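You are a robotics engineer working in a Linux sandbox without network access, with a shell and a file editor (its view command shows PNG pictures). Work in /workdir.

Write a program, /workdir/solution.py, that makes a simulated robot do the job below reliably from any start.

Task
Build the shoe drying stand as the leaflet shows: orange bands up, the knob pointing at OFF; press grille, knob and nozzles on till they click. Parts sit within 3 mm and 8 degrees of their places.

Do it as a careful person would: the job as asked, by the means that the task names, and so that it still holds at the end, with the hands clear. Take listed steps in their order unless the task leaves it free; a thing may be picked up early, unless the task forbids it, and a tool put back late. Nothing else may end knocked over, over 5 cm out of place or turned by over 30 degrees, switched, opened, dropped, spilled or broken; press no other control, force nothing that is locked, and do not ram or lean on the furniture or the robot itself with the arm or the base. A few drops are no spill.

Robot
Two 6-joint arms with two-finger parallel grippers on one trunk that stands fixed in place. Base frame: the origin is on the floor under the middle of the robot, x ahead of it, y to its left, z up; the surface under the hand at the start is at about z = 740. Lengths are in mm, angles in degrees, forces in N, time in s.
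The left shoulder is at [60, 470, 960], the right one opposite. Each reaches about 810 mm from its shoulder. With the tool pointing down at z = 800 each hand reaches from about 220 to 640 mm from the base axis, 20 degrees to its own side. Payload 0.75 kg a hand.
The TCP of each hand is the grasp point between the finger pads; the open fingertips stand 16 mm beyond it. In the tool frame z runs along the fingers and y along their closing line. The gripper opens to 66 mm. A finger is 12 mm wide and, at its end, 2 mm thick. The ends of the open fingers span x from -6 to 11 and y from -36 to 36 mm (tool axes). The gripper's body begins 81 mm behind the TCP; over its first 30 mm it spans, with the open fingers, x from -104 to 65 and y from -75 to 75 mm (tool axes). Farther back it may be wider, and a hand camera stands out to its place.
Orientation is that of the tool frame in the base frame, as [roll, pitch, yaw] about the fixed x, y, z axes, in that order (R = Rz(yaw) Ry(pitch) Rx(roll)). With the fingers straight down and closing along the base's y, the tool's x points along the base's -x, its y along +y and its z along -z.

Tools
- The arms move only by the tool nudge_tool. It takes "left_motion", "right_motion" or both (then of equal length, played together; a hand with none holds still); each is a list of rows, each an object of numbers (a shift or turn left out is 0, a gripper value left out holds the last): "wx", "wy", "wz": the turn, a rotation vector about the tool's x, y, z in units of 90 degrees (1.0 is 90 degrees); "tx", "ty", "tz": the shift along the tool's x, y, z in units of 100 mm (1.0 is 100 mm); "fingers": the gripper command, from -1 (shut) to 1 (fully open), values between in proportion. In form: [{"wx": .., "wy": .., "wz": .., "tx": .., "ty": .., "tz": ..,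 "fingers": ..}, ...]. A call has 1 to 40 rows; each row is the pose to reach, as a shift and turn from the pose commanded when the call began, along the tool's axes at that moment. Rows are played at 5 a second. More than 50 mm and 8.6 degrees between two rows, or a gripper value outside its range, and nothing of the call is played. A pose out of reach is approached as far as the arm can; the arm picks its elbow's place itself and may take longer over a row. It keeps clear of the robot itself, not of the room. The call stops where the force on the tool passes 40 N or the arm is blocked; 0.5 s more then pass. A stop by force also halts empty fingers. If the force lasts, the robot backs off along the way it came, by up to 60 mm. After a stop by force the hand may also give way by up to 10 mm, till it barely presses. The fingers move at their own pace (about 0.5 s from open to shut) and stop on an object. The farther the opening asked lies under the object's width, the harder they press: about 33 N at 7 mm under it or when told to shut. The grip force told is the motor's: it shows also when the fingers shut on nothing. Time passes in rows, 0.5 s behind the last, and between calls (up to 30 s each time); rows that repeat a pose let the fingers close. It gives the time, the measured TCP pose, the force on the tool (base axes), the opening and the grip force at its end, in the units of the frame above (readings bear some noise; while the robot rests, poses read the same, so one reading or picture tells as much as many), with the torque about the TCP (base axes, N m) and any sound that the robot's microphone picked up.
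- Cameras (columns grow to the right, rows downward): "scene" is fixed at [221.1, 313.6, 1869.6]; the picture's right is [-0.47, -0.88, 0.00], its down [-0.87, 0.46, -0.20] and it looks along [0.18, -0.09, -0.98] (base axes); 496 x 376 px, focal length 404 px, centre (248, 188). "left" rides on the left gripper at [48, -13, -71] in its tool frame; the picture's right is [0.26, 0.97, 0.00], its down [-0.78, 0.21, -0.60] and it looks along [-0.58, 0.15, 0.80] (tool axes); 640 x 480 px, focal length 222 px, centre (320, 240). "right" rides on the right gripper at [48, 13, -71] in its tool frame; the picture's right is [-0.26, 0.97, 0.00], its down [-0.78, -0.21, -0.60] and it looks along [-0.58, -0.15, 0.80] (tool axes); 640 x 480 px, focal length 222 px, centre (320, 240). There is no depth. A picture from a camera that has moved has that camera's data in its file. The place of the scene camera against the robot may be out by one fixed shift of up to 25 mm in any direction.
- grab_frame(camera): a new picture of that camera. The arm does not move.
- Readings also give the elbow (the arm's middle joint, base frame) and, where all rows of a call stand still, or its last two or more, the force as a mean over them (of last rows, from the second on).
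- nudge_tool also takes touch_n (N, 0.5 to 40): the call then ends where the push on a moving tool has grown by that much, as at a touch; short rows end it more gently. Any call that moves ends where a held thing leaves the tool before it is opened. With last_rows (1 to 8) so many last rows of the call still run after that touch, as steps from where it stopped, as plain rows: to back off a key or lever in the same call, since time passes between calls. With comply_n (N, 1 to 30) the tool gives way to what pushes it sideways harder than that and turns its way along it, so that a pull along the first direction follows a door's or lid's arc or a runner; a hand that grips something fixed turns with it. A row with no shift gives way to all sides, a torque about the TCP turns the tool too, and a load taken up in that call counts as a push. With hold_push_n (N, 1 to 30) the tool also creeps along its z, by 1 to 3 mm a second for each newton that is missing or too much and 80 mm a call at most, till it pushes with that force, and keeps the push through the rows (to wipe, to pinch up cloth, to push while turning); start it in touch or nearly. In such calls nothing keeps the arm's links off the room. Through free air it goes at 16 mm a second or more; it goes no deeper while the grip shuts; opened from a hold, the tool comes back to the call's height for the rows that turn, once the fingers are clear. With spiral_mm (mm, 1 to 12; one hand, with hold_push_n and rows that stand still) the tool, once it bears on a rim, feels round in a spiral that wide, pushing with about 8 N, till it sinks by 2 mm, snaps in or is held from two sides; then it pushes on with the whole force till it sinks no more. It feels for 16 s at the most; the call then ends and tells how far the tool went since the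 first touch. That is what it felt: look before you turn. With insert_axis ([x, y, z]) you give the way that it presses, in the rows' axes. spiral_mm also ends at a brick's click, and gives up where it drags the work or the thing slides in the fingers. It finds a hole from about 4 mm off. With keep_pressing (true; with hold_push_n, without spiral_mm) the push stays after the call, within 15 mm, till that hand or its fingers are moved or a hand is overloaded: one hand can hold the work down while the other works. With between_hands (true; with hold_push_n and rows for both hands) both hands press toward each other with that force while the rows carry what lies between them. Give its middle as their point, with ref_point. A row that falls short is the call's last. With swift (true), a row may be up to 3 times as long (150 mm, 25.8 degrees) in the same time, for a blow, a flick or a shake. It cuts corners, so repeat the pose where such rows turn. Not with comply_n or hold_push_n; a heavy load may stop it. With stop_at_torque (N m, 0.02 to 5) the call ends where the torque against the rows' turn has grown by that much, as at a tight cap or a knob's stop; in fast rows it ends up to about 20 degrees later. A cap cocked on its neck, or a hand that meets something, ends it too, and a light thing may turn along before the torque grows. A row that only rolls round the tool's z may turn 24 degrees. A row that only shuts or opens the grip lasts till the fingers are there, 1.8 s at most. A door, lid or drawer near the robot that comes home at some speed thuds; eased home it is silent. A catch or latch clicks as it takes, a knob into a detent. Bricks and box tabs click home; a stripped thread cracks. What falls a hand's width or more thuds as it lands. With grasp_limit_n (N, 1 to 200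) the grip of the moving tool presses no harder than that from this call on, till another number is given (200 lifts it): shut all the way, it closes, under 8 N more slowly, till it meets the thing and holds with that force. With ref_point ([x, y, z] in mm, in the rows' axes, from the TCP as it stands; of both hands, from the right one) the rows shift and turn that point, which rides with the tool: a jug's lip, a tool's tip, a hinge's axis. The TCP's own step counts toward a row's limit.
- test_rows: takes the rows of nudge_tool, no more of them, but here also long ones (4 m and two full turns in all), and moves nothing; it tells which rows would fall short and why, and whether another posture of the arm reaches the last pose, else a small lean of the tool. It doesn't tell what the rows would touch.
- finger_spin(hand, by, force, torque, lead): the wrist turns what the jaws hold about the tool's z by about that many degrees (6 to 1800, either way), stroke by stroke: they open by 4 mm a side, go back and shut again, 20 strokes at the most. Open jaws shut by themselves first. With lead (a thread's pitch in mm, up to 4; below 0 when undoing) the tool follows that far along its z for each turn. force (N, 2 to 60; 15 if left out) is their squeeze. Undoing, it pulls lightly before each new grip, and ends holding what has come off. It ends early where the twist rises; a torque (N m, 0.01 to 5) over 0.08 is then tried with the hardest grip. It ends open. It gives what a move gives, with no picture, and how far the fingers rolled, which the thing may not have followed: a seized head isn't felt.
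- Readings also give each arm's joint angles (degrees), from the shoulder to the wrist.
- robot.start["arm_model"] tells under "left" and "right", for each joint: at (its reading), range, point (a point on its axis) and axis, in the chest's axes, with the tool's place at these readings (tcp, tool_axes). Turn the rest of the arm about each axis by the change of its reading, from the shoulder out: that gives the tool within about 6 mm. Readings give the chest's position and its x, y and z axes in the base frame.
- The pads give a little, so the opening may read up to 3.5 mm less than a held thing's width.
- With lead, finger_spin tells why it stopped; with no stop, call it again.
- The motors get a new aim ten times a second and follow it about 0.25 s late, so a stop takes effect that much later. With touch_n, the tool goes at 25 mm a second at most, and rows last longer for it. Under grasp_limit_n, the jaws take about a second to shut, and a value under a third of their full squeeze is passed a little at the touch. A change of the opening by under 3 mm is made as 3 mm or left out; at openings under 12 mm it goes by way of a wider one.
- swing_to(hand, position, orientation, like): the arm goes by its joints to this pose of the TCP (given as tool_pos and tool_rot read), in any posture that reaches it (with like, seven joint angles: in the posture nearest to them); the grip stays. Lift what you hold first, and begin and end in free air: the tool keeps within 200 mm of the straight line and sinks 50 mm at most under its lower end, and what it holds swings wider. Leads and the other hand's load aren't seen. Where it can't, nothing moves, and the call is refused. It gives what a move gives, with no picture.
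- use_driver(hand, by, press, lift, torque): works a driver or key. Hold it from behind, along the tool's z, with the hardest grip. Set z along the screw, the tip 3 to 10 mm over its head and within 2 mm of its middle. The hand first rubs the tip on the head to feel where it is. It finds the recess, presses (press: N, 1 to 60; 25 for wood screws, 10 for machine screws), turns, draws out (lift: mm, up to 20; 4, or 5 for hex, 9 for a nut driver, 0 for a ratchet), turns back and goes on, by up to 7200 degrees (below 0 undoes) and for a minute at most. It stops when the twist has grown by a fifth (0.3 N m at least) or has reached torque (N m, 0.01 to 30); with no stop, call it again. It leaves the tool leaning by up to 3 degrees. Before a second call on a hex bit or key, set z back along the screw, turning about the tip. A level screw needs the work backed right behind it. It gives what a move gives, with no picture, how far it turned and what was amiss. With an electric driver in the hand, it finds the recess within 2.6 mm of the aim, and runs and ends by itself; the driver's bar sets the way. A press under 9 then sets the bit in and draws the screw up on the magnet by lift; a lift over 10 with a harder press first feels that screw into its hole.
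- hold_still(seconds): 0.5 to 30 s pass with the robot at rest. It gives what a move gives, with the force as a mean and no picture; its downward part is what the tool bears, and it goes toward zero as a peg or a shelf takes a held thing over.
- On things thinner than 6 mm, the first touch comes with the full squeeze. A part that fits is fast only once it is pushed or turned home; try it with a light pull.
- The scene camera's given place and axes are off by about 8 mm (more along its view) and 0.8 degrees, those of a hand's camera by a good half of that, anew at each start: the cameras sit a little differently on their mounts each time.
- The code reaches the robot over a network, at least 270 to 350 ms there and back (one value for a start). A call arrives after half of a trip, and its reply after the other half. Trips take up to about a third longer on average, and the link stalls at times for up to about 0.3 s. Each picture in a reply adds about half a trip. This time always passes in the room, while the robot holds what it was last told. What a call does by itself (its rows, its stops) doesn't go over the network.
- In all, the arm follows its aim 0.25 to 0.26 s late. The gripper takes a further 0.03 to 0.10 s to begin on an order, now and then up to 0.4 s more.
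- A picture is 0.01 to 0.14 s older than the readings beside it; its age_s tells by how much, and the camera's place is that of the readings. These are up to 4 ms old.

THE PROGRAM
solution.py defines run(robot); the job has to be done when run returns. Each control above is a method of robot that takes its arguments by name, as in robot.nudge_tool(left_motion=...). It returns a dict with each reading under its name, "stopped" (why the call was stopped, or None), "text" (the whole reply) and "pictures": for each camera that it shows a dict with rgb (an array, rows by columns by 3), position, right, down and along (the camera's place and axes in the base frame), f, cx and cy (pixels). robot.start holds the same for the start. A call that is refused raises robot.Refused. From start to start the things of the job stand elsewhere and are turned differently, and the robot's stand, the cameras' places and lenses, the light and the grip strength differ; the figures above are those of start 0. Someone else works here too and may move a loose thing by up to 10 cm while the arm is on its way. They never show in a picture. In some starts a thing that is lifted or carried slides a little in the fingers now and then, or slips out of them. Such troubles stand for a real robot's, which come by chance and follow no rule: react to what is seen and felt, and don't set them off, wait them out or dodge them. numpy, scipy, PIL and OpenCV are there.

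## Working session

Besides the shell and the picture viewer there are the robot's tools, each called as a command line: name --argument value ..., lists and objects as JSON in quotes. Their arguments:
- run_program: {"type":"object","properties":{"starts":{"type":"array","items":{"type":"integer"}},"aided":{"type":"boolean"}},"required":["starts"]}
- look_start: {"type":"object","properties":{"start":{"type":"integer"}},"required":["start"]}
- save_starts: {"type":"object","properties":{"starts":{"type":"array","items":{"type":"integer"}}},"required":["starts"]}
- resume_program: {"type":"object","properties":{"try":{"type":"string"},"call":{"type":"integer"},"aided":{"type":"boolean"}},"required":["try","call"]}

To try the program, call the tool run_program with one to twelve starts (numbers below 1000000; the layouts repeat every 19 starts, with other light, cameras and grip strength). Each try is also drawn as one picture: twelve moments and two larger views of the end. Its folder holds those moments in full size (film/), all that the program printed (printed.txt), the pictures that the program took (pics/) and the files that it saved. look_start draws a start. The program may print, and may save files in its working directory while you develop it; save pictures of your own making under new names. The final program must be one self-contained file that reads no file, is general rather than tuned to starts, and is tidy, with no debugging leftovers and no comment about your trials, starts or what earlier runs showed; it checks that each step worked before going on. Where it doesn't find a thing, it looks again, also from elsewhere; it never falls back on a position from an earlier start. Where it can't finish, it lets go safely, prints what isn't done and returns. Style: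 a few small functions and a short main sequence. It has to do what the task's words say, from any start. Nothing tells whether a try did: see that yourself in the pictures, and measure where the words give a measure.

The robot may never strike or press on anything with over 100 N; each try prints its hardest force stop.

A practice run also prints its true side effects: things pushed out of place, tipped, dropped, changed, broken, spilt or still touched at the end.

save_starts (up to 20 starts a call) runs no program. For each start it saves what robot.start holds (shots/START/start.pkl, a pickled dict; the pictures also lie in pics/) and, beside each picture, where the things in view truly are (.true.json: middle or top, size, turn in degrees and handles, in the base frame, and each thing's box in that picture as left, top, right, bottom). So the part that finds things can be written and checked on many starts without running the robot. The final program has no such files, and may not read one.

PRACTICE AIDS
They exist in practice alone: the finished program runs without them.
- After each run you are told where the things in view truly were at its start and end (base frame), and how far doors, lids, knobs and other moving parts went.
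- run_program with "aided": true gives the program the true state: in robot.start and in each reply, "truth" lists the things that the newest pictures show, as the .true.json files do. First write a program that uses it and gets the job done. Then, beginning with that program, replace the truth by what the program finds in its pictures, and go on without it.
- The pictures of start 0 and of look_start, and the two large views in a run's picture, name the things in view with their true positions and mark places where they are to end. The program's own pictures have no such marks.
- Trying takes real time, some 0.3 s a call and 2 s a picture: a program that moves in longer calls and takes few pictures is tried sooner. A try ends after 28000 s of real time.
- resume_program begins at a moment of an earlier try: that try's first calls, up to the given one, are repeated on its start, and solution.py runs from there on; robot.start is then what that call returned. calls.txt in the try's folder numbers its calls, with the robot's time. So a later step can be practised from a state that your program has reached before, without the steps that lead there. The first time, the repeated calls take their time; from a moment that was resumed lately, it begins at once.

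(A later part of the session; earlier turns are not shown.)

View /workdir/runs/035_start117/film.png

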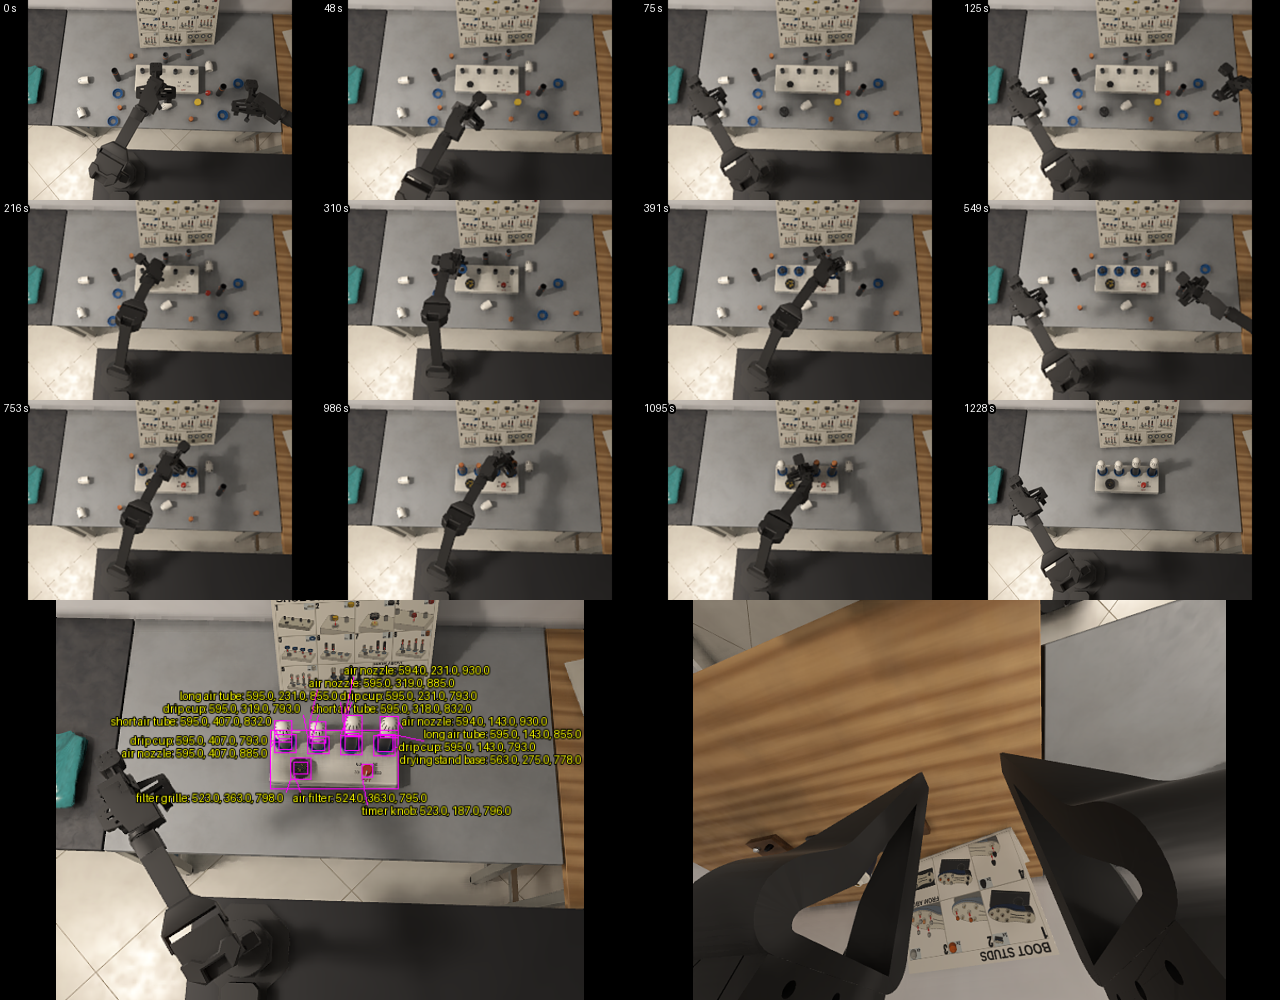

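```bash
cd /workdir && cat src/i_work.py
```

```text
# ---------------------------------------------------------------- the work

class Hook(NamedTuple):
    """How a part is led in. Tilted, it comes down off centre and is swept back at a height over the mouth, so that
    its low edge catches the rim. Start and sweep count toward the low side. From the depth on it is in."""
    tilt: float
    start: float
    sweep: float
    height: float
    depth: float = 3.2


HOOKS = {FILTER: Hook(9, -4, 2.5, 0), GRILLE: Hook(12, 5, -3, 1), KNOB: Hook(20, 5.5, -3.5, -1.3),
         CUP: Hook(10, 4, -2.5, -0.3), SHORT_TUBE: Hook(10, 4, -2.5, -0.3), LONG_TUBE: Hook(10, 4, -2.5, -0.3),
         CEDAR: Hook(10, -3.5, 2.5, 0), NOZZLE: Hook(12.5, 6, -7, 0.2, 2.3)}
ASIDES = (0, 0, 0, 1.3, -1.3, -2.4, 2.4, 0)
# The parts that click, and how far over home they begin to resist.
SNUG = {GRILLE: 1.5, KNOB: 1, NOZZLE: 6}


class Builder:
    """What the arms do on the table."""

    def __init__(self, robot):
        self.arms, self.table, self.rounds = [Arm(robot, side) for side in REST], None, 0
        self.moved = []  # the things that were moved out of the way, once for each time
        self.origin = None  # the poses of the held part and of the tool at the pick, till the part is in its seat
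        self.presses, self.felt_home = 0, False  # of the part at the seat that is being filled

    @property
    def clicked(self):
        return sum(arm.snaps for arm in self.arms) > 0

    def obstacles(self, arm):
        return self.table.things(arm.held) if self.table else []

    def travel(self, arm, tool, **more):
        load = carry(arm.grip, arm.held.kind.corners) if arm.held else None
        arm.follow(route(arm.model, arm.tool, tool, arm.gap if arm.held else OPEN, self.obstacles(arm), load), **more)

    def rest(self, arm):
        if math.dist(arm.tool[:3, 3], REST[arm.side][:3, 3]) > 80:
            self.travel(arm, REST[arm.side])

    def look_around(self):
        """Takes pictures of the whole table, from other places in each round."""
        views, aside = [], carry(spin(140 * self.rounds), np.array([35 * (self.rounds > 0), 0, 0]))
        self.rounds += 1
        for arm, other in (self.arms, self.arms[::-1]):
            self.rest(other)
            for *place, heading, lean, roll in OUTLOOKS[arm.side]:
                tool = pointing(heading, lean, roll)
                tools = np.array([shifted(tool, place + aside + UP * lift) for lift in range(0, 160, 20)])
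                lowest = np.argmax(hand_clearance(tools, OPEN, self.obstacles(arm)) > 30)
                with suppress(Trouble):
                    self.travel(arm, tools[lowest], fingers=1.0)
                    views.append(arm.look())
        return views

    def survey(self):
        for arm in self.arms[::-1]:
            arm.swing(REST[arm.side])
        views = self.look_around()
        self.table = Table(views)
        for _ in range(2):
            if any(map(self.table.missing, PLAINEST_FIRST)):
                views += self.look_around()
                self.table.search_all(views)

    def choose(self, seat):
        """The part for a seat: one that is on it already, else the one that leaves the shortest ways."""
        table = self.table
        if table.stale or table.missing(seat.kind):
            table.take_stock(self.look_around(), seat)
        parts = table.parts(seat.kind)
        if not parts:
            raise Trouble(f"no {seat.kind.name} is in sight")
        ways = [[math.dist(table.seat_pose(other)[:2, 3], part.middle[:2]) ** 2 for part in parts]
                for other in table.open_seats(seat.kind)]
        return table.at_seat(seat) or parts[linear_sum_assignment(ways)[1][0]]

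    def next_move(self, part, seat, spots, direct=True):
        move = plan(self.arms, part, self.table.seat_pose(seat, 8), self.table.things(part), spots, direct)
        note("=====", part.kind.name, move.arm.side, move.final, move.cost, angle(-(part.pose @ move.grasp)[:3, 2], UP), angle(-(move.goal @ move.grasp)[:3, 2], UP))
        if not np.isfinite(move.cost):
            self.lose(part, "cannot be taken to its place by any grasp")
        move.arm.failures += [part.pose @ move.grasp, move.goal @ move.grasp]
        return move

    def lose(self, part, why):
        self.table.loose.remove(part)
        self.table.blanks.append(part.middle)
        raise Trouble(f"the {part.kind.name} {why}")

    def pick(self, move):
        arm, part, kind = move.arm, move.part, move.part.kind
        self.rest(self.arms[arm is self.arms[0]])
        self.travel(arm, drawn_back(part.pose @ move.grasp, HOVER), fingers=gripper_value(opening(kind)))
        for height in (25, 0):
            view, turns = arm.look(), kind is KNOB or abs(part.pose[2, 2]) < 0.9
            part.put(part.pose, (0, 0, 10 * turns, 5, 5, 0))
            score = fit_closely([view], part, (6, 4, 2), self.table.things())
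            note("refit", part.error[2:5], score)
            rival = settle([view], kind, [part.pose], self.table.things(part))[0] if score < FOUND else 0
            if score < max(0.1, rival - 0.15) or np.linalg.norm(part.error[2:5]) > 10:
                self.lose(part, "is not where it was")
            arm.glide(drawn_back(part.pose @ move.grasp, height), speed=0.3 + height / 100)
            arm.home_in(drawn_back(part.pose @ move.grasp, height), 1.7 + height / 15, 3)
        miss = (arm.tool - part.pose @ move.grasp)[:3, 3]  # dev
        arm.set_fingers(0)
        note("closed", miss, arm.gap)
        if not arm.pinches(kind):
            self.lose(part, "was missed by the fingers")
        grip = inverse(arm.tool) @ part.pose
        arm.held, arm.grip = part, shifted(grip, (0, -carry(grip, kind.middle)[1], 0))
        self.origin = part.pose, arm.tool

    def measure_grip(self, arm):
        """Finds how the part sits between the fingers, also if it has slid; gives the picture."""
        view, part, things = arm.look(), arm.held, self.obstacles(arm)
        if not arm.pinches(part.kind):
            raise Trouble(f"the {part.kind.name} has slipped")
        best = -1, arm.grip
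        for doubt, guess in slips(view, part.kind, arm.tool, arm.grip, things):
            part.put(guess, (1.5, 5, 1.5 + 3 * (part.kind is KNOB), 3, 1.5, 3), arm.tool)
            score = fit_closely([view], part, (10, 7, 5, 3, 2), things) - doubt
            best = max(best, (score, inverse(arm.tool) @ part.pose), key=lambda pair: pair[0])
            if score > 0.75:
                break
        change = best[1] @ inverse(arm.grip)  # dev
        note("in hand", turn_of(change), change[:3, 3], best[0])
        if best[0] < 0.22:
            raise Trouble(f"the {part.kind.name} cannot be made out in the hand")
        arm.grip = best[1]
        part.put(arm.tool @ arm.grip)
        return view

    def carry_to(self, arm, tool):
        """Travels with the held part and measures it anew; gives the picture, or None if the part has swung."""
        axis = arm.grip[:3, 2]
        self.travel(arm, tool)
        view = self.measure_grip(arm)
        return view if angle(axis, arm.grip[:3, 2]) < 6 else None

    def let_go(self, arm, kind):
        """Opens the fingers round a part, rises and gives a picture of it."""
        arm.held = None
        arm.set_fingers(opening(kind))
        arm.glide(drawn_back(arm.tool, HOVER), speed=1)
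        return arm.look()

    def put_down(self, arm, where):
        part = arm.held
        for _ in range(3):
            where = best_turn(arm, where, self.obstacles(arm))
            if self.carry_to(arm, shifted(where @ inverse(arm.grip), UP * 30)):
                break
        arm.glide(shifted(where @ inverse(arm.grip), -UP), speed=0.25)
        part.put(shifted(where, (arm.tool @ arm.grip - where)[:3, 3] * (1, 1, 0)))
        view = self.let_go(arm, part.kind)
        score, rested = settle([view], part.kind, [part.pose], self.table.things(part))
        note("rests", rested.middle - part.middle, score)
        if score > FOUND:
            part.put(rested.pose)

    def set_aside(self, part, thing, distance):
        """Moves a part to a spot at this distance from the thing, at the least."""
        table = self.table
        seat = min(table.open_seats(part.kind), key=lambda seat: table.off_seat(part, seat)[0])
        move = self.next_move(part, seat, table.spots[thing.distance(table.spots + 20 * UP) > distance], direct=False)
        self.pick(move)
        self.put_down(move.arm, move.goal)
        del move.arm.failures[-2:]

    def slide_base(self, goal):
        """Draws the base along the table by an inner spigot, which is as big as a cedar insert."""
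        stand, handles = self.table.stand, [pose((*place, DECK)) for place in SPIGOTS[1:3]]
        costs = np.array([sum(hold_costs(self.arms, CEDAR, place.pose @ handle, [place, *self.table.things(stand)])
                              for place in (stand, goal)) for handle in handles])
        handle, side, *index = np.unravel_index(costs.argmin(), costs.shape)
        if np.isinf(costs.min()):
            raise Trouble("the base cannot be slid")
        arm, grasp = self.arms[side], handles[handle] @ grasps(CEDAR)[tuple(index)]
        note("slide", arm.side, costs.min(), angle(-grasp[:3, 2], UP))
        self.rest(self.arms[1 - side])
        self.travel(arm, drawn_back(stand.pose @ grasp, HOVER), fingers=gripper_value(opening(CEDAR)))
        self.table.stale = True
        for place in (stand, goal):
            arm.glide(place.pose @ grasp, speed=0.2)
            arm.home_in(place.pose @ grasp, 2, 3)
            arm.set_fingers(0)
        note("slid", (arm.tool - goal.pose @ grasp)[:3, 3], arm.gap)
        stand.put(goal.pose)
        self.let_go(arm, CEDAR)

    def errands(self, part):
        """The things to move before this part is taken, each with its move: the base, if it shuts a part in, parts
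        that the building would wall in, and their neighbours and this part's where they leave no room for the hand."""
        table, fixed = self.table, self.table.things(*self.table.loose)
        low = [other for other in table.loose if other.pose[2, 3] < TABLE + 35]
        if self.moved.count(table.stand) < 2 and not any(seat.kind in TUBES for seat in table.seated):
            if goal := better_stand(self.arms, table.stand, table.stand_home, table.leaflet, low):
                for thing in touching(goal, table.loose):
                    yield thing, partial(self.set_aside, thing, goal, 45)
                yield table.stand, partial(self.slide_base, goal)
        early = (other for other in low if walled_in(self.arms, other, fixed, table.built_before(other.kind)))
        for wanted in (part,) if table.seated else (*early, part):
            for thing in blockers(self.arms, wanted, fixed, [other for other in table.loose if other is not wanted]):
                yield thing, partial(self.set_aside, thing, wanted, 130)
            if wanted is not part:
                yield wanted, partial(self.set_aside, wanted, table.stand, 130)

    def make_room(self, part):
        """Runs the first errand for a thing that has not been moved too often; tells whether there was one."""
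        for thing, move in self.errands(part):
            if self.moved.count(thing) < 2:
                self.moved.append(thing)
                move()
                return True
        return False

    def hook_pose(self, arm, seat, turn, way, aside, height, along=0.0, share=1.0):
        """The tool's pose that holds the part at a height over the mouth, off centre, with a share of its tilt."""
        foot, across = self.table.seat_pose(seat, seat.mouth - seat.home + height) @ turn, np.cross(UP, way)
        tilt = share * HOOKS[seat.kind].tilt * across
        return nudged(foot, np.r_[tilt, along * way + aside * across]) @ inverse(arm.grip)

    def tilt_way(self, arm, seat, turn):
        """The way to tilt the part: toward or from the shoulder, where the arm is stiff, if there is room for that."""
        inward, swings = (arm.model.shoulder - self.table.seat_pose(seat))[:3, 3] * (1, 1, 0), np.arange(-180, 180, 20)
        ways = [carry(spin(swing), inward / np.linalg.norm(inward)) for swing in swings]
        tools = np.array([self.hook_pose(arm, seat, turn, way, 0, -3, share=share) for share in (1, 0) for way in ways])
        things = self.obstacles(arm)
        room = np.minimum(hand_clearance(tools, arm.gap, things), forearm_clearance(arm.model, tools, things))
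        room = room.reshape(2, -1).min(0)
        costs = strain(arm.model.joints_for(tools)).reshape(2, -1).max(0)
        costs += np.where(room > -1.5, np.maximum(6 - room, 0), np.inf)
        best = np.argmin(costs + 4 * np.sin(np.radians(swings)) ** 2)
        note("tilt", swings[best], costs[best], room[best])
        if np.isinf(costs[best]):
            raise Trouble(f"the {seat.kind.name} is held badly")
        return ways[best]

    def lead_in(self, arm, seat, turn):
        """Hooks the tilted part over the rim of its seat and rights it, each time a little aside, till it is in."""
        def foot():  # dev
            d = (arm.tool @ arm.grip - self.table.seat_pose(seat, seat.mouth - seat.home))[:3, 3]  # dev
            return np.array([d @ way, d @ np.cross(UP, way), d[2]]).round(1)  # dev
        (_, start, sweep, _, depth), felt = HOOKS[seat.kind], 0
        for count, aside in enumerate(ASIDES):
            above = self.table.seat_pose(seat, 8)
            if seat.kind is not KNOB:
                turn = inverse(above) @ best_turn(arm, above @ turn, self.obstacles(arm))
            way, height = self.tilt_way(arm, seat, turn), HOOKS[seat.kind].height + count % 2 * np.clip(felt, -2, 0)
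            at = partial(self.hook_pose, arm, seat, turn, way, aside)
            if not (view := self.carry_to(arm, at(26))):
                continue
            self.table.refit_stand([view], seat)
            arm.glide(at(20, 0.3 * start), at(10, 0.3 * start), at(6, start), speed=0.25)
            a = foot()  # dev
            arm.glide(at(height + 0.5, start), at(height, sweep), speed=0.1)
            b = foot()  # dev
            arm.glide(at(height - 2.8, 0.8 * sweep, 0.7), at(-6, 0.4 * sweep, 0.1), at(-7, 0, 0), speed=0.2)
            note("HOOK", seat.kind.name, aside, a, b, foot(), "IN" if foot()[2] < -depth else "FAIL")
            felt = (arm.tool @ arm.grip)[2, 3] - TABLE - seat.mouth
            if felt < -depth:
                return
            arm.glide(shifted(arm.tool, UP * 14), speed=0.4)
        self.table.stale = True
        raise Trouble(f"the {seat.kind.name} does not go in")

    def turn_to_off(self, arm, seat):
        """Turns the knob on its shaft till it is seen to point at OFF."""
        for _ in range(4):
            self.measure_grip(arm)
            miss = turn_of(self.table.seat_pose(seat) @ inverse(arm.held.pose))[2]
            note("knob off by", miss)
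            if abs(miss) < 1.5:
                break
            arm.glide(nudged(arm.held.pose, np.r_[0, 0, miss, 0, 0, 0]) @ inverse(arm.grip), speed=0.2)

    def push_home(self, arm, seat):
        """Presses harder and harder till the part clicks or is low enough, or the fingers slide along it."""
        def proud():
            return (arm.tool @ arm.grip)[2, 3] - TABLE - seat.home

        with suppress(Trouble):
            arm.glide(shifted(arm.tool, -UP * max(proud() - SNUG.get(seat.kind, 0), 0)), speed=0.2)
            note("down", proud())
            for force in (16, 22, 27, 32, 32) if seat.kind in SNUG else (5, 10, 16):
                if not self.clicked:
                    arm.press(force)
                    note("pressed", force, self.clicked, proud())
                if self.clicked or proud() < (-4 if seat.kind in SNUG else 2.3):
                    break
            if self.clicked and seat.kind is NOZZLE:
                arm.press(force - 2)  # it clicks a little before the end of its way
                note("after", proud())
        self.felt_home = proud() < 2.3

    def inspect(self, arm, part, seat):
        """Leaves a part on its seat, and believes only what a new picture shows of it."""
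        view = self.let_go(arm, part.kind)
        self.table.loose.remove(part)
        self.table.find_on_seat([view], seat)

    def press_on_top(self, part, seat):
        """Presses a part that is on its seat with the tips of the nearly shut fingers, which cannot slide along it."""
        where = self.table.seat_pose(seat, SNUG[seat.kind] + 2)
        top = carry(where, 2 * seat.kind.middle)
        tools = np.array([shifted(pointing(heading, lean, roll), top) @ pose((4 if roll else -8, 0, -16))
                          for heading in TURNS for lean in LEANS[1:11] for roll in ROLLS])
        costs = tool_costs(self.arms, tools, 10, self.table.things(part))
        side, best = np.unravel_index(costs.argmin(), costs.shape)
        arm, tool = self.arms[side], tools[best]
        note("on top", arm.side, costs.min(), angle(-tool[:3, 2], UP))
        self.presses += 1
        if np.isfinite(costs.min()):
            self.rest(self.arms[1 - side])
            self.travel(arm, shifted(tool, UP * 40), fingers=gripper_value(10))
            arm.glide(shifted(tool, UP * 14), speed=0.3)
            arm.home_in(shifted(tool, UP * 14), 1.5, 3)
            arm.grip = inverse(tool) @ shifted(where, -2 * UP)
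            self.push_home(arm, seat)
            arm.glide(shifted(arm.tool, UP * 15))
            self.inspect(arm, part, seat)

    def put_on(self, part, seat):
        """Brings a part to its seat, by way of other spots if need be, presses it home and looks at it."""
        for _ in range(6):
            move, tumbled = self.next_move(part, seat, self.table.spots), part.tumbled
            self.pick(move)
            if move.final:
                break
            self.put_down(move.arm, move.goal)
            del move.arm.failures[-2:]
            if tumbled and (part.kind is CUP or not part.tumbled):  # which way it now stands is in doubt: search anew
                return self.table.loose.remove(part)
        else:
            raise Trouble(f"the {part.kind.name} cannot be brought to its place")
        arm = move.arm
        if not self.table.on_seat(part, seat):
            self.presses, self.felt_home = 0, False
            self.lead_in(arm, seat, inverse(self.table.seat_pose(seat, 8)) @ move.goal)
        self.origin = None
        del arm.failures[-2:]
        if seat.kind is KNOB:
            self.turn_to_off(arm, seat)
        self.presses += 1
        self.push_home(arm, seat)
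        part.put(arm.tool @ arm.grip)
        self.inspect(arm, part, seat)

    def sits_home(self, part, seat):
        """Seen from above, a part's height is vague; so the picture decides alone only where pressing has not."""
        aside, up, turn = self.table.off_seat(part, seat)
        if seat.kind is KNOB and turn > min(3 + 2 * self.presses, 8):
            return False
        if self.clicked if seat.kind in SNUG else self.felt_home:
            return aside < 6 and up < 11 and turn < 10
        return aside < 3.5 and up < 2.8 and turn < 7 and self.presses > 3 * (seat.kind in SNUG)

    def put_back(self, arm):
        """Puts the held part back where it was taken up, as it rested there or else as it sits in the hand."""
        where, tool = self.origin
        for rights in (True, False, False):
            with suppress(*SETBACKS):
                arm.glide(raised(arm.model, arm.tool, arm.tool[2, 3] + 30))
                if rights and where[2, 3] < TABLE + 35:
                    return self.put_down(arm, where)
                if not arm.held:
                    return
                lowest = carry(tool @ arm.grip, arm.held.kind.corners)[:, 2].min()
                self.travel(arm, shifted(tool, UP * (max(TABLE - lowest, 0) + 30)))
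                return arm.glide(shifted(tool, UP * max(TABLE - lowest, 0)), speed=0.25)

    def free_hands(self):
        """After trouble: puts back what is still held, opens the hands and draws them up."""
        for arm in self.arms:
            if arm.held and arm.gap > 4 and self.origin:
                self.put_back(arm)
            self.table.loose = [part for part in self.table.loose if part is not arm.held]
            arm.held = None
            with suppress(Trouble):
                arm.set_fingers(max(arm.gap + 16, 50))
                arm.glide(raised(arm.model, arm.tool, min(arm.tool[2, 3] + 90, 1060)))
                if arm.stopped:
                    arm.swing(tool_reading(arm.reply, arm.side))

    def mount(self, seat):
        """Goes on till a part is seen home on the seat."""
        table, self.presses, self.felt_home = self.table, 0, False
        for arm in self.arms:
            arm.snaps = 0
        for _ in range(16):
            try:
                part = self.choose(seat)
                if self.sits_home(part, seat):
                    table.loose.remove(part)
                    table.seated[seat] = Thing(seat.kind, table.seat_pose(seat))
                    return
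                if seat.kind in SNUG and self.presses % 2 and not self.clicked and table.on_seat(part, seat):
                    self.press_on_top(part, seat)
                elif not self.make_room(part):
                    self.put_on(part, seat)
                if any(arm.stopped for arm in self.arms):
                    self.free_hands()
            except SETBACKS as trouble:
                note("TROUBLE", trouble, "" if isinstance(trouble, Trouble) else __import__("traceback").format_exc())
                print(f"Trying again: {trouble}.")
                self.free_hands()
        raise Trouble(f"a {seat.kind.name} could not be fitted")


def run(robot):
    builder, done = Builder(robot), 0
    try:
        builder.survey()
        for seat in SEATS:
            builder.mount(seat)
            done += 1
        print("The stand is built.")
    except SETBACKS as trouble:
        print(f"Stopped: {trouble}. Not fitted: {', '.join(seat.kind.name for seat in SEATS[done:])}.")
    for arm in builder.arms:
        with suppress(*SETBACKS):
            builder.rest(arm)
```

```bash
cd /workdir && cat src/c_views.py; sed -n 1,110p src/b_things.py
```

```text
# ---------------------------------------------------------------- pictures

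FINGER = ((-5, 10, 0, 2, 16), (-11, 16, 1.5, 8, 0), (-17, 23, 3.5, 15, -20), (-25, 31, 6.5, 23, -50),
          (-22, 22, 8, 30, -72))


def fingers(gap):
    """The corners of the two fingers in the tool frame."""
    finger = block(*FINGER) + (0, gap / 2, 0)
    return finger, finger * (1, -1, 1)


class View:
    """A hand's picture, with the true pose of its camera as the arm's model gives it."""

    def __init__(self, picture, model, gap):
        self.model, self.gap, self.reading = model, gap, camera_reading(picture)
        self.rgb = cv2.GaussianBlur(np.array(picture["rgb"], np.float32), (0, 0), 0.6)
        self.focal, self.centre = picture["f"], np.array([picture["cx"], picture["cy"]]) - 0.5
        self.refresh()
        model.views.add(self)

    def refresh(self):
        self.camera = self.model.camera(self.reading)
        self.eye = self.camera[:3, 3]
        clear = np.ones(self.rgb.shape[:2], np.uint8)
        for finger in fingers(self.gap):
            pixels, depth = self.project(carry(self.camera @ inverse(self.model.lens), finger))
            cv2.fillConvexPoly(clear, cv2.convexHull(pixels[depth > 3].astype(np.int32)), 0)
        self.clear = cv2.erode(clear, np.ones((9, 9)))

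    def project(self, points):
        """The pixels and depths of points."""
        local = (points - self.eye) @ self.camera[:3, :3]
        return local[..., :2] / np.maximum(local[..., 2:], 1) * self.focal + self.centre, local[..., 2]

    def ground(self, pixel, height):
        """The point at this height over the table that a pixel shows."""
        ray = self.camera[:3, :3] @ np.append((pixel - self.centre) / self.focal, 1)
        return self.eye + ray * (TABLE + height - self.eye[2]) / min(ray[2], -1e-6)

    def shows(self, points):
        pixels, depth = self.project(points)
        return (sample(self.clear, pixels, cv2.INTER_NEAREST) > 0) & (depth > 20)

    @cached_property
    def colours(self):
        """For each colour, the mask of its pixels; white and dark are judged against the table's grey."""
        pixels = self.project(grid((300, 700), (-200, 600), 20, 0))[0]
        hue, saturation, value = cv2.split(cv2.cvtColor(self.rgb, cv2.COLOR_RGB2HSV))
        plain = sample(self.clear * (saturation < 0.3), pixels, cv2.INTER_NEAREST) > 0
        grey = np.percentile(sample(value, pixels)[plain], 45) if plain.sum() > 20 else 130
        vivid, lightness = (saturation > 0.48) & (value > 30), np.log((value + 1) / grey)
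        masks = {"blue": vivid & (abs(hue - 215) < 22), "orange": vivid & (abs(hue - 22) < 10),
                 "yellow": vivid & (abs(hue - 50) < 12), "red": vivid & (abs(hue - 183) > 171),
                 "white": np.clip(0.3 + lightness, 0, 1) * (saturation < 0.3),
                 "dark": np.clip(-0.8 * lightness, 0, 1) * ~vivid}
        return {colour: np.uint8(255 * mask * self.clear) for colour, mask in masks.items()}


def sample(image, pixels, method=cv2.INTER_LINEAR):
    places = np.atleast_3d(pixels[None] if pixels.ndim < 3 else pixels)
    values = cv2.remap(image, places.astype(np.float32), None, method)
    return values[0] if pixels.ndim < 3 else values


def grid(xs, ys, step, height):
    x, y = np.meshgrid(np.arange(*xs, step), np.arange(*ys, step), indexing="ij")
    return np.dstack([x, y, np.full(x.shape, TABLE + height)])


class Sighting(NamedTuple):
    """Points of a thing, in its own frame, that a view shows at pixels; only the part along the normals counts."""
    view: View
    thing: Thing
    points: np.ndarray
    normals: np.ndarray
    pixels: np.ndarray

    def misses(self):
        return ((self.view.project(carry(self.thing.pose, self.points))[0] - self.pixels) * self.normals).sum(1)


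def outline(view, where, patch):
    """Points along the outline of a convex patch, with its outward normals in the picture."""
    pixels, depth = view.project(carry(where, patch))
    patch, pixels = patch[depth > 15], pixels[depth > 15]
    if len(patch) < 4:
        return np.zeros((0, 3)), np.zeros((0, 2))
    first = cv2.convexHull(pixels.astype(np.float32), returnPoints=False)[:, 0]
    second = np.roll(first, -1)
    sides = pixels[second] - pixels[first]
    lengths = np.linalg.norm(sides, axis=1) + 1e-6
    ends = np.cumsum(np.clip(lengths, 1, 100))
    count = np.arange(1.5, ends[-1], 3)
    side = np.searchsorted(ends, count)
    share = ((ends[side] - count) / np.clip(lengths[side], 1, 100))[:, None]
    normals = sides[:, ::-1] * (1, -1) / lengths[:, None]
    return patch[first[side]] * share + patch[second[side]] * (1 - share), normals[side]


def edges(view, thing, others):
    """The thing's edges that the view should show: points, normals and colour mixes; None if there are none."""
    pixel, depth = view.project(thing.middle)
    outside = (abs(pixel - view.centre) - view.centre).max() * depth
    if depth < -thing.kind.size or outside > 2 * view.focal * thing.kind.size:
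        return None
    outlines = [outline(view, thing.pose, patch) for patch, _ in thing.patches]
    points, normals = map(np.concatenate, zip(*outlines))
    if len(points) < 5:
        return None
    mixes = np.repeat([CONTRAST[colour] for _, colour in thing.patches], [len(o[0]) for o in outlines], axis=0)
    world = carry(thing.pose, points)
    seen = view.shows(world)
    for other in {thing, *others}:
        seen[seen] = ~other.hides(world[seen], view.eye)
    return (points[seen], normals[seen], mixes[seen]) if seen.sum() >= 5 else None


def sight(view, thing, reach, others):
    """Looks for the thing's edges within reach pixels of where they should be."""
    if not (expected := edges(view, thing, others)):
        return None
    points, normals, mixes = expected
    pixels, steps = view.project(carry(thing.pose, points))[0], np.arange(-reach - 1.5, reach + 1.6, 0.5)
    lines = pixels[:, None] + normals[:, None] * steps[:, None]
    levels = np.einsum("ijk,ik->ij", sample(view.rgb, lines), mixes)
    drops = (levels[:, :-4] - levels[:, 4:]) * sample(view.clear, lines, cv2.INTER_NEAREST).min(1, keepdims=True)
    drops, steps = abs(drops) if thing.any_shade else drops, steps[3:-3]
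    best = np.argmax(drops[:, 1:-1] * np.exp(-0.5 * (steps / reach) ** 2), axis=1)
    before, drop, after = (drops[np.arange(len(best)), best + i] for i in range(3))
    offsets = steps[best] + 0.25 * (before - after) / np.minimum(before - 2 * drop + after, -1e-6)
    found = (drop > 8) & (drop >= before) & (drop >= after)
    return Sighting(view, thing, points[found], normals[found], (pixels + normals * offsets[:, None])[found])


def support(views, thing, others=(), shifts=np.zeros(3), span=1.2):
    """How well the views bear out the thing's edges, up to 1; with several shifts, for each of them."""
    shifts, total, count = np.reshape(shifts, (-1, 1, 3)), 0, 20
    for view in views:
        if expected := edges(view, thing, others):
            points, normals, mixes = (part[::1 if len(shifts) == 1 else 1 + len(part) // 30] for part in expected)
            pixels = view.project(carry(thing.pose, points) + shifts)[0]
            across, along = (((sample(view.rgb, pixels - step) - sample(view.rgb, pixels + step)) * mixes).sum(2)
                             for step in (span * normals, span * (normals[:, ::-1] * (1, -1))))
            drops = abs(across) - abs(along) if thing.any_shade else across
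            total = total + (np.clip(drops / 20, -1, 1) * sample(view.clear, pixels, cv2.INTER_NEAREST)).sum(1)
            count += len(points)
    return (total / count + np.zeros(len(shifts))).squeeze()[()]


def adjust(sightings, free, tolerance):
    """One step that brings the free things and models into line with the sightings."""
    ends = np.cumsum([len(item.error) for item in free])
    columns = {item: np.arange(end - len(item.error), end) for item, end in zip(free, ends)}
    prior = np.concatenate([item.spread for item in free]) ** -2.0
    system, pull = np.diag(prior), prior * np.concatenate([item.error for item in free])
    views = {seen.view for seen in sightings}
    arm_motions = {view: view.model.motions(view.reading) for view in views if view.model in columns}
    for seen in sightings:
        view, misses, world = seen.view, seen.misses(), carry(seen.thing.pose, seen.points)
        pixels, depth = view.project(world)
        outward = -((pixels - view.centre) * seen.normals).sum(1)
        slopes = np.c_[seen.normals * view.focal, outward] @ view.camera[:3, :3].T / np.maximum(depth, 15)[:, None]
        movers = [(columns[seen.thing], seen.thing.motions())] if seen.thing in columns else []
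        movers += [(columns[view.model], -arm_motions[view])] if view in arm_motions else []
        index, motions = map(np.concatenate, zip(*movers))
        rows = np.c_[np.cross(world, slopes), slopes] @ motions.T
        weights = 1 / (tolerance ** 2 + misses ** 2) / math.sqrt(1 + len(misses) / 4)
        system[np.ix_(index, index)] += rows.T @ (rows * weights[:, None])
        pull[index] += rows.T @ (weights * misses)
    step = -np.linalg.solve(system, pull)
    for item in free:
        item.correct(step[columns[item]])


def fit(views, things, reaches, others=(), models=()):
    """Fits the things, and the models if any, to the edges in the views."""
    for reach in reaches:
        sightings = [s for view in views for thing in things if (s := sight(view, thing, reach, others))]
        for _ in range(2):
            adjust(sightings, [*things, *models], reach / 4)


def fit_pointer(views, knob):
    """Turns the knob to where its pointer runs, which is also seen in front of a finger."""
    pointer, views = Thing(KNOB, knob.pose), [copy(view) for view in views]
    pointer.patches = [POINTER]
    pointer.put(knob.pose, (0, 0, 20, 1, 1, 0), knob.pose)
    for view in views:
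        view.clear = np.ones_like(view.clear)
    fit(views, [pointer], (3, 2, 2))
    knob.pose = knob.pose @ spin(pointer.error[2])


def fit_closely(views, part, reaches, others):
    """Fits a part to close views, the knob and a nozzle by their markings as well, and gives its support."""
    def with_slots(slots):
        part.patches = part.kind.patches + slots
        return support(views, part, others)

    fit(views, [part], reaches, others)
    if part.kind is KNOB:
        fit_pointer(views, part)
    if part.kind is NOZZLE:
        for reaches in ((5, 3), (3, 2)):
            with_slots(max(SLOTS, key=with_slots))
            fit(views, [part], reaches, others)
    score, part.patches = support(views, part, others), part.kind.patches
    return score

# ---------------------------------------------------------------- things

# The edge of a patch is where this mix of red, green and blue drops.
CONTRAST = {"blue": (-1, 0, 1), "not blue": (1, 0, -1), "orange": (1, 0, -1), "yellow": (0.5, 0.5, -1),
            "red": (1, -1, 0), "not red": (0, 0.5, 0.5), "white": (0.6, 0.5, -0.1), "dark": (-0.3, -0.4, -0.3)}


def lathe(profile, middle=(0, 0), corners=32):
    """Points on the rings of a turned shape; the profile holds (radius, height) pairs."""
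    around = np.linspace(0, 2 * np.pi, corners, endpoint=False)
    return np.array([(middle[0] + r * math.cos(a), middle[1] + r * math.sin(a), z)
                     for r, z in profile for a in around])


def block(*sections):
    """Points on the edges of a shape with oblong sections (x from, x to, y from, y to, z)."""
    return np.array([point for x0, x1, y0, y1, z in sections for t in np.linspace(0, 1, 2 + int((x1 - x0) / 40))
                     for point in ((x0 + t * (x1 - x0), y0, z), (x0 + t * (x1 - x0), y1, z))], float)


def faces(points):
    return np.unique(ConvexHull(points).equations.round(3), axis=0)


class Kind:
    """A shape: convex patches of one colour each, the first few as marks to spot it by, and its convex solids."""

    def __init__(self, name, patches, solids, opaque=True, marks=1):
        self.name, self.patches, self.opaque = name, patches, opaque
        self.marks, self.colour = patches[:marks], patches[0][1]
        self.solids = [faces(points) for points in solids]
        self.corners = np.concatenate(solids)
        self.radius = np.hypot(*self.corners[:, :2].T).max()
        self.height = self.corners[:, 2].max()
        self.middle = np.array([0, 0, self.height / 2])
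        self.size = np.linalg.norm(self.corners - self.middle, axis=1).max()


def turned(name, colour, profile, *details, **more):
    return Kind(name, [(lathe(profile), colour), *details], [lathe(profile, corners=16)], **more)


def tube(name, height):
    """A tube may be as grey as the table, so it is also spotted by its bore and its band, which counts double."""
    band, bore = (lathe([(16.3, height - 24.5), (16.3, height - 17)]), "orange"), (lathe([(12.8, height)]), "dark")
    return turned(name, "dark", [(15.6, 0), (15.6, height)], bore, band, band, marks=3)


FILTER = turned("filter", "yellow", [(17, 0), (18, 1), (18, 18), (17, 19)])
GRILLE = turned("grille", "dark", [(26, 0), (26, 22.3), (24.5, 23.8)])
POINTER = block((1.5, 13.5, -1.4, 1.4, 18.7)), "not red"
KNOB = turned("knob", "red", [(13.6, 0), (13, 17.5), (12, 18.5)], POINTER, (lathe([(3.3, 0)]), "dark"))
CUP = turned("drip cup", "blue", [(24.5, 0), (28.2, 15)], (lathe([(13, 2)]), "not blue"), opaque=False)
SHORT_TUBE, LONG_TUBE = tube("short tube", 85), tube("long tube", 130)
CEDAR = turned("cedar insert", "orange", [(10.5, 0), (11.9, 1.5), (11.9, 28.5), (10.5, 30)])
NOZZLE = turned("nozzle", "white", [(20.5, 0), (20.7, 33), (18, 44), (13.2, 53.6), (7.1, 57), (3.1, 58)],
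                (lathe([(16.5, 0)]), "dark"))
SLOT = np.array([(r, side, z) for r, z in ((20.6, 34.5), (18.4, 44.4), (14.2, 52)) for side in (-1, 1)])
# A nozzle's twelve slots, for each turn that they may stand at.
SLOTS = [[(carry(spin(first + step), half), "dark") for step in range(0, 360, 30) for half in (SLOT[:4], SLOT[2:])]
         for first in range(0, 30, 2)]

DECK, SPIGOT_TOP = 45.5, 75.8
SPIGOTS, WELL, SHAFT = [(x, 32) for x in (-132, -44, 44, 132)], (-88, -40), (88, -40)
BOX = block((-162, 162, -67, 67, 0), (-170, 170, -75, 75, 8), (-170, 170, -75, 75, 41), (-165, 165, -70, 70, DECK))
POSTS = [lathe([(12.3, DECK), (12.3, 73), (11, SPIGOT_TOP)], middle, 20) for middle in SPIGOTS]
POSTS.append(lathe([(3, DECK), (3, 57.3), (2.3, 58)], SHAFT, 12))
STAND = Kind("base", [(BOX, "white"), (lathe([(18.4, 54)], WELL), "dark"), *((post, "dark") for post in POSTS)],
             [BOX, *POSTS, lathe([(22.3, DECK), (22.3, 54)], WELL, 12)])
EASEL = block((-210, 210, 0, 190, 0), (-210, 210, 74, 170, 129), (-210, 210, 148, 150, 258))
PLATFORM = [block((-100, 185, -640, 640, -100), (-100, 185, -640, 640, 120)),
            *(lathe([(90, 0), (90, 250)], (60, y), 8) for y in (-470, 470))]
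ROBOT = Kind("robot", [(PLATFORM[0], "dark")], PLATFORM, opaque=False)
LEAFLET = Kind("leaflet", [(EASEL, "white")], [EASEL])


ON_THE_TABLE = (0, 0, 20, 20, 20, 0)  # how far a fit may turn and shift a thing that rests there


class Thing:
    def __init__(self, kind, where, spread=ON_THE_TABLE):
        self.kind, self.patches = kind, kind.patches
        self.put(where, spread)

    def put(self, where, spread=ON_THE_TABLE, anchor=None):
        """Sets the pose, and how far a fit may turn and shift it about the anchor."""
        self.anchor = pose(carry(where, self.kind.middle)) if anchor is None else anchor
        self.local = inverse(self.anchor) @ where
        self.pose, self.spread, self.error = where, np.maximum(spread, 1e-3), np.zeros(6)

    def correct(self, step):
        self.error = self.error + step
        self.pose = self.anchor @ pose(self.error[3:], self.error[:3]) @ self.local

    def motions(self):
        return twists(self.anchor[:3, :3], carry(self.anchor, self.error[3:]))

    @property
    def middle(self):
        return carry(self.pose, self.kind.middle)

    @property
    def tumbled(self):
        return self.kind is not NOZZLE and self.pose[2, 2] < 0.9

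    @property
    def any_shade(self):
        """Whether what lies behind it may be lighter as well as darker: off the table, or on a nozzle's shady side."""
        return self.kind is NOZZLE or self.pose[2, 3] > TABLE + 35
```

```bash
cd /workdir && cat replay_final.py; ls runs/035_start117/pics | wc -l; ls runs/035_start117/pics | head -5; head -5 runs/035_start117/calls.txt | cut -c1-200
```

```text
import os; os.environ['OMP_NUM_THREADS']='1'; os.environ['OPENBLAS_NUM_THREADS']='1'
import pickle,sys,importlib.util,numpy as np,time
spec=importlib.util.spec_from_file_location('sol',sys.argv[1]); sol=importlib.util.module_from_spec(spec); spec.loader.exec_module(sol)
f=open('/workdir/runs/%s/rec.pkl'%sys.argv[2],'rb')
def flat(x):
    if isinstance(x,dict): return [v for k in sorted(x) for v in flat(x[k])]
    if isinstance(x,(list,tuple)): return [v for y in x for v in flat(y)]
    return [] if isinstance(x,str) else [x]
class R:
    start=pickle.load(f); Refused=RuntimeError; n=0; worst=0
    def __getattr__(self,name):
        def call(**kw):
            nm,k,r=pickle.load(f); self.n+=1
            a,b=flat(kw),flat(k)
            if nm!=name or len(a)!=len(b): print('DIFFERS at',self.n,name,nm,len(a),len(b)); sys.exit()
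            if a: self.worst=max(self.worst,np.abs(np.subtract(a,b)).max())
            return r
        return call
r=R(); t=time.time(); sol.run(r); print(sys.argv[2],r.n,'calls, worst difference',r.worst,'cpu',round(time.time()-t))
276
000_left.json
000_left.png
000_right.json
000_right.png
000_scene.json
1 1.9 s swing_to
2 4.2 s swing_to
3 7.6 s nudge_tool
4 7.9 s grab_frame
5 10.7 s nudge_tool
```

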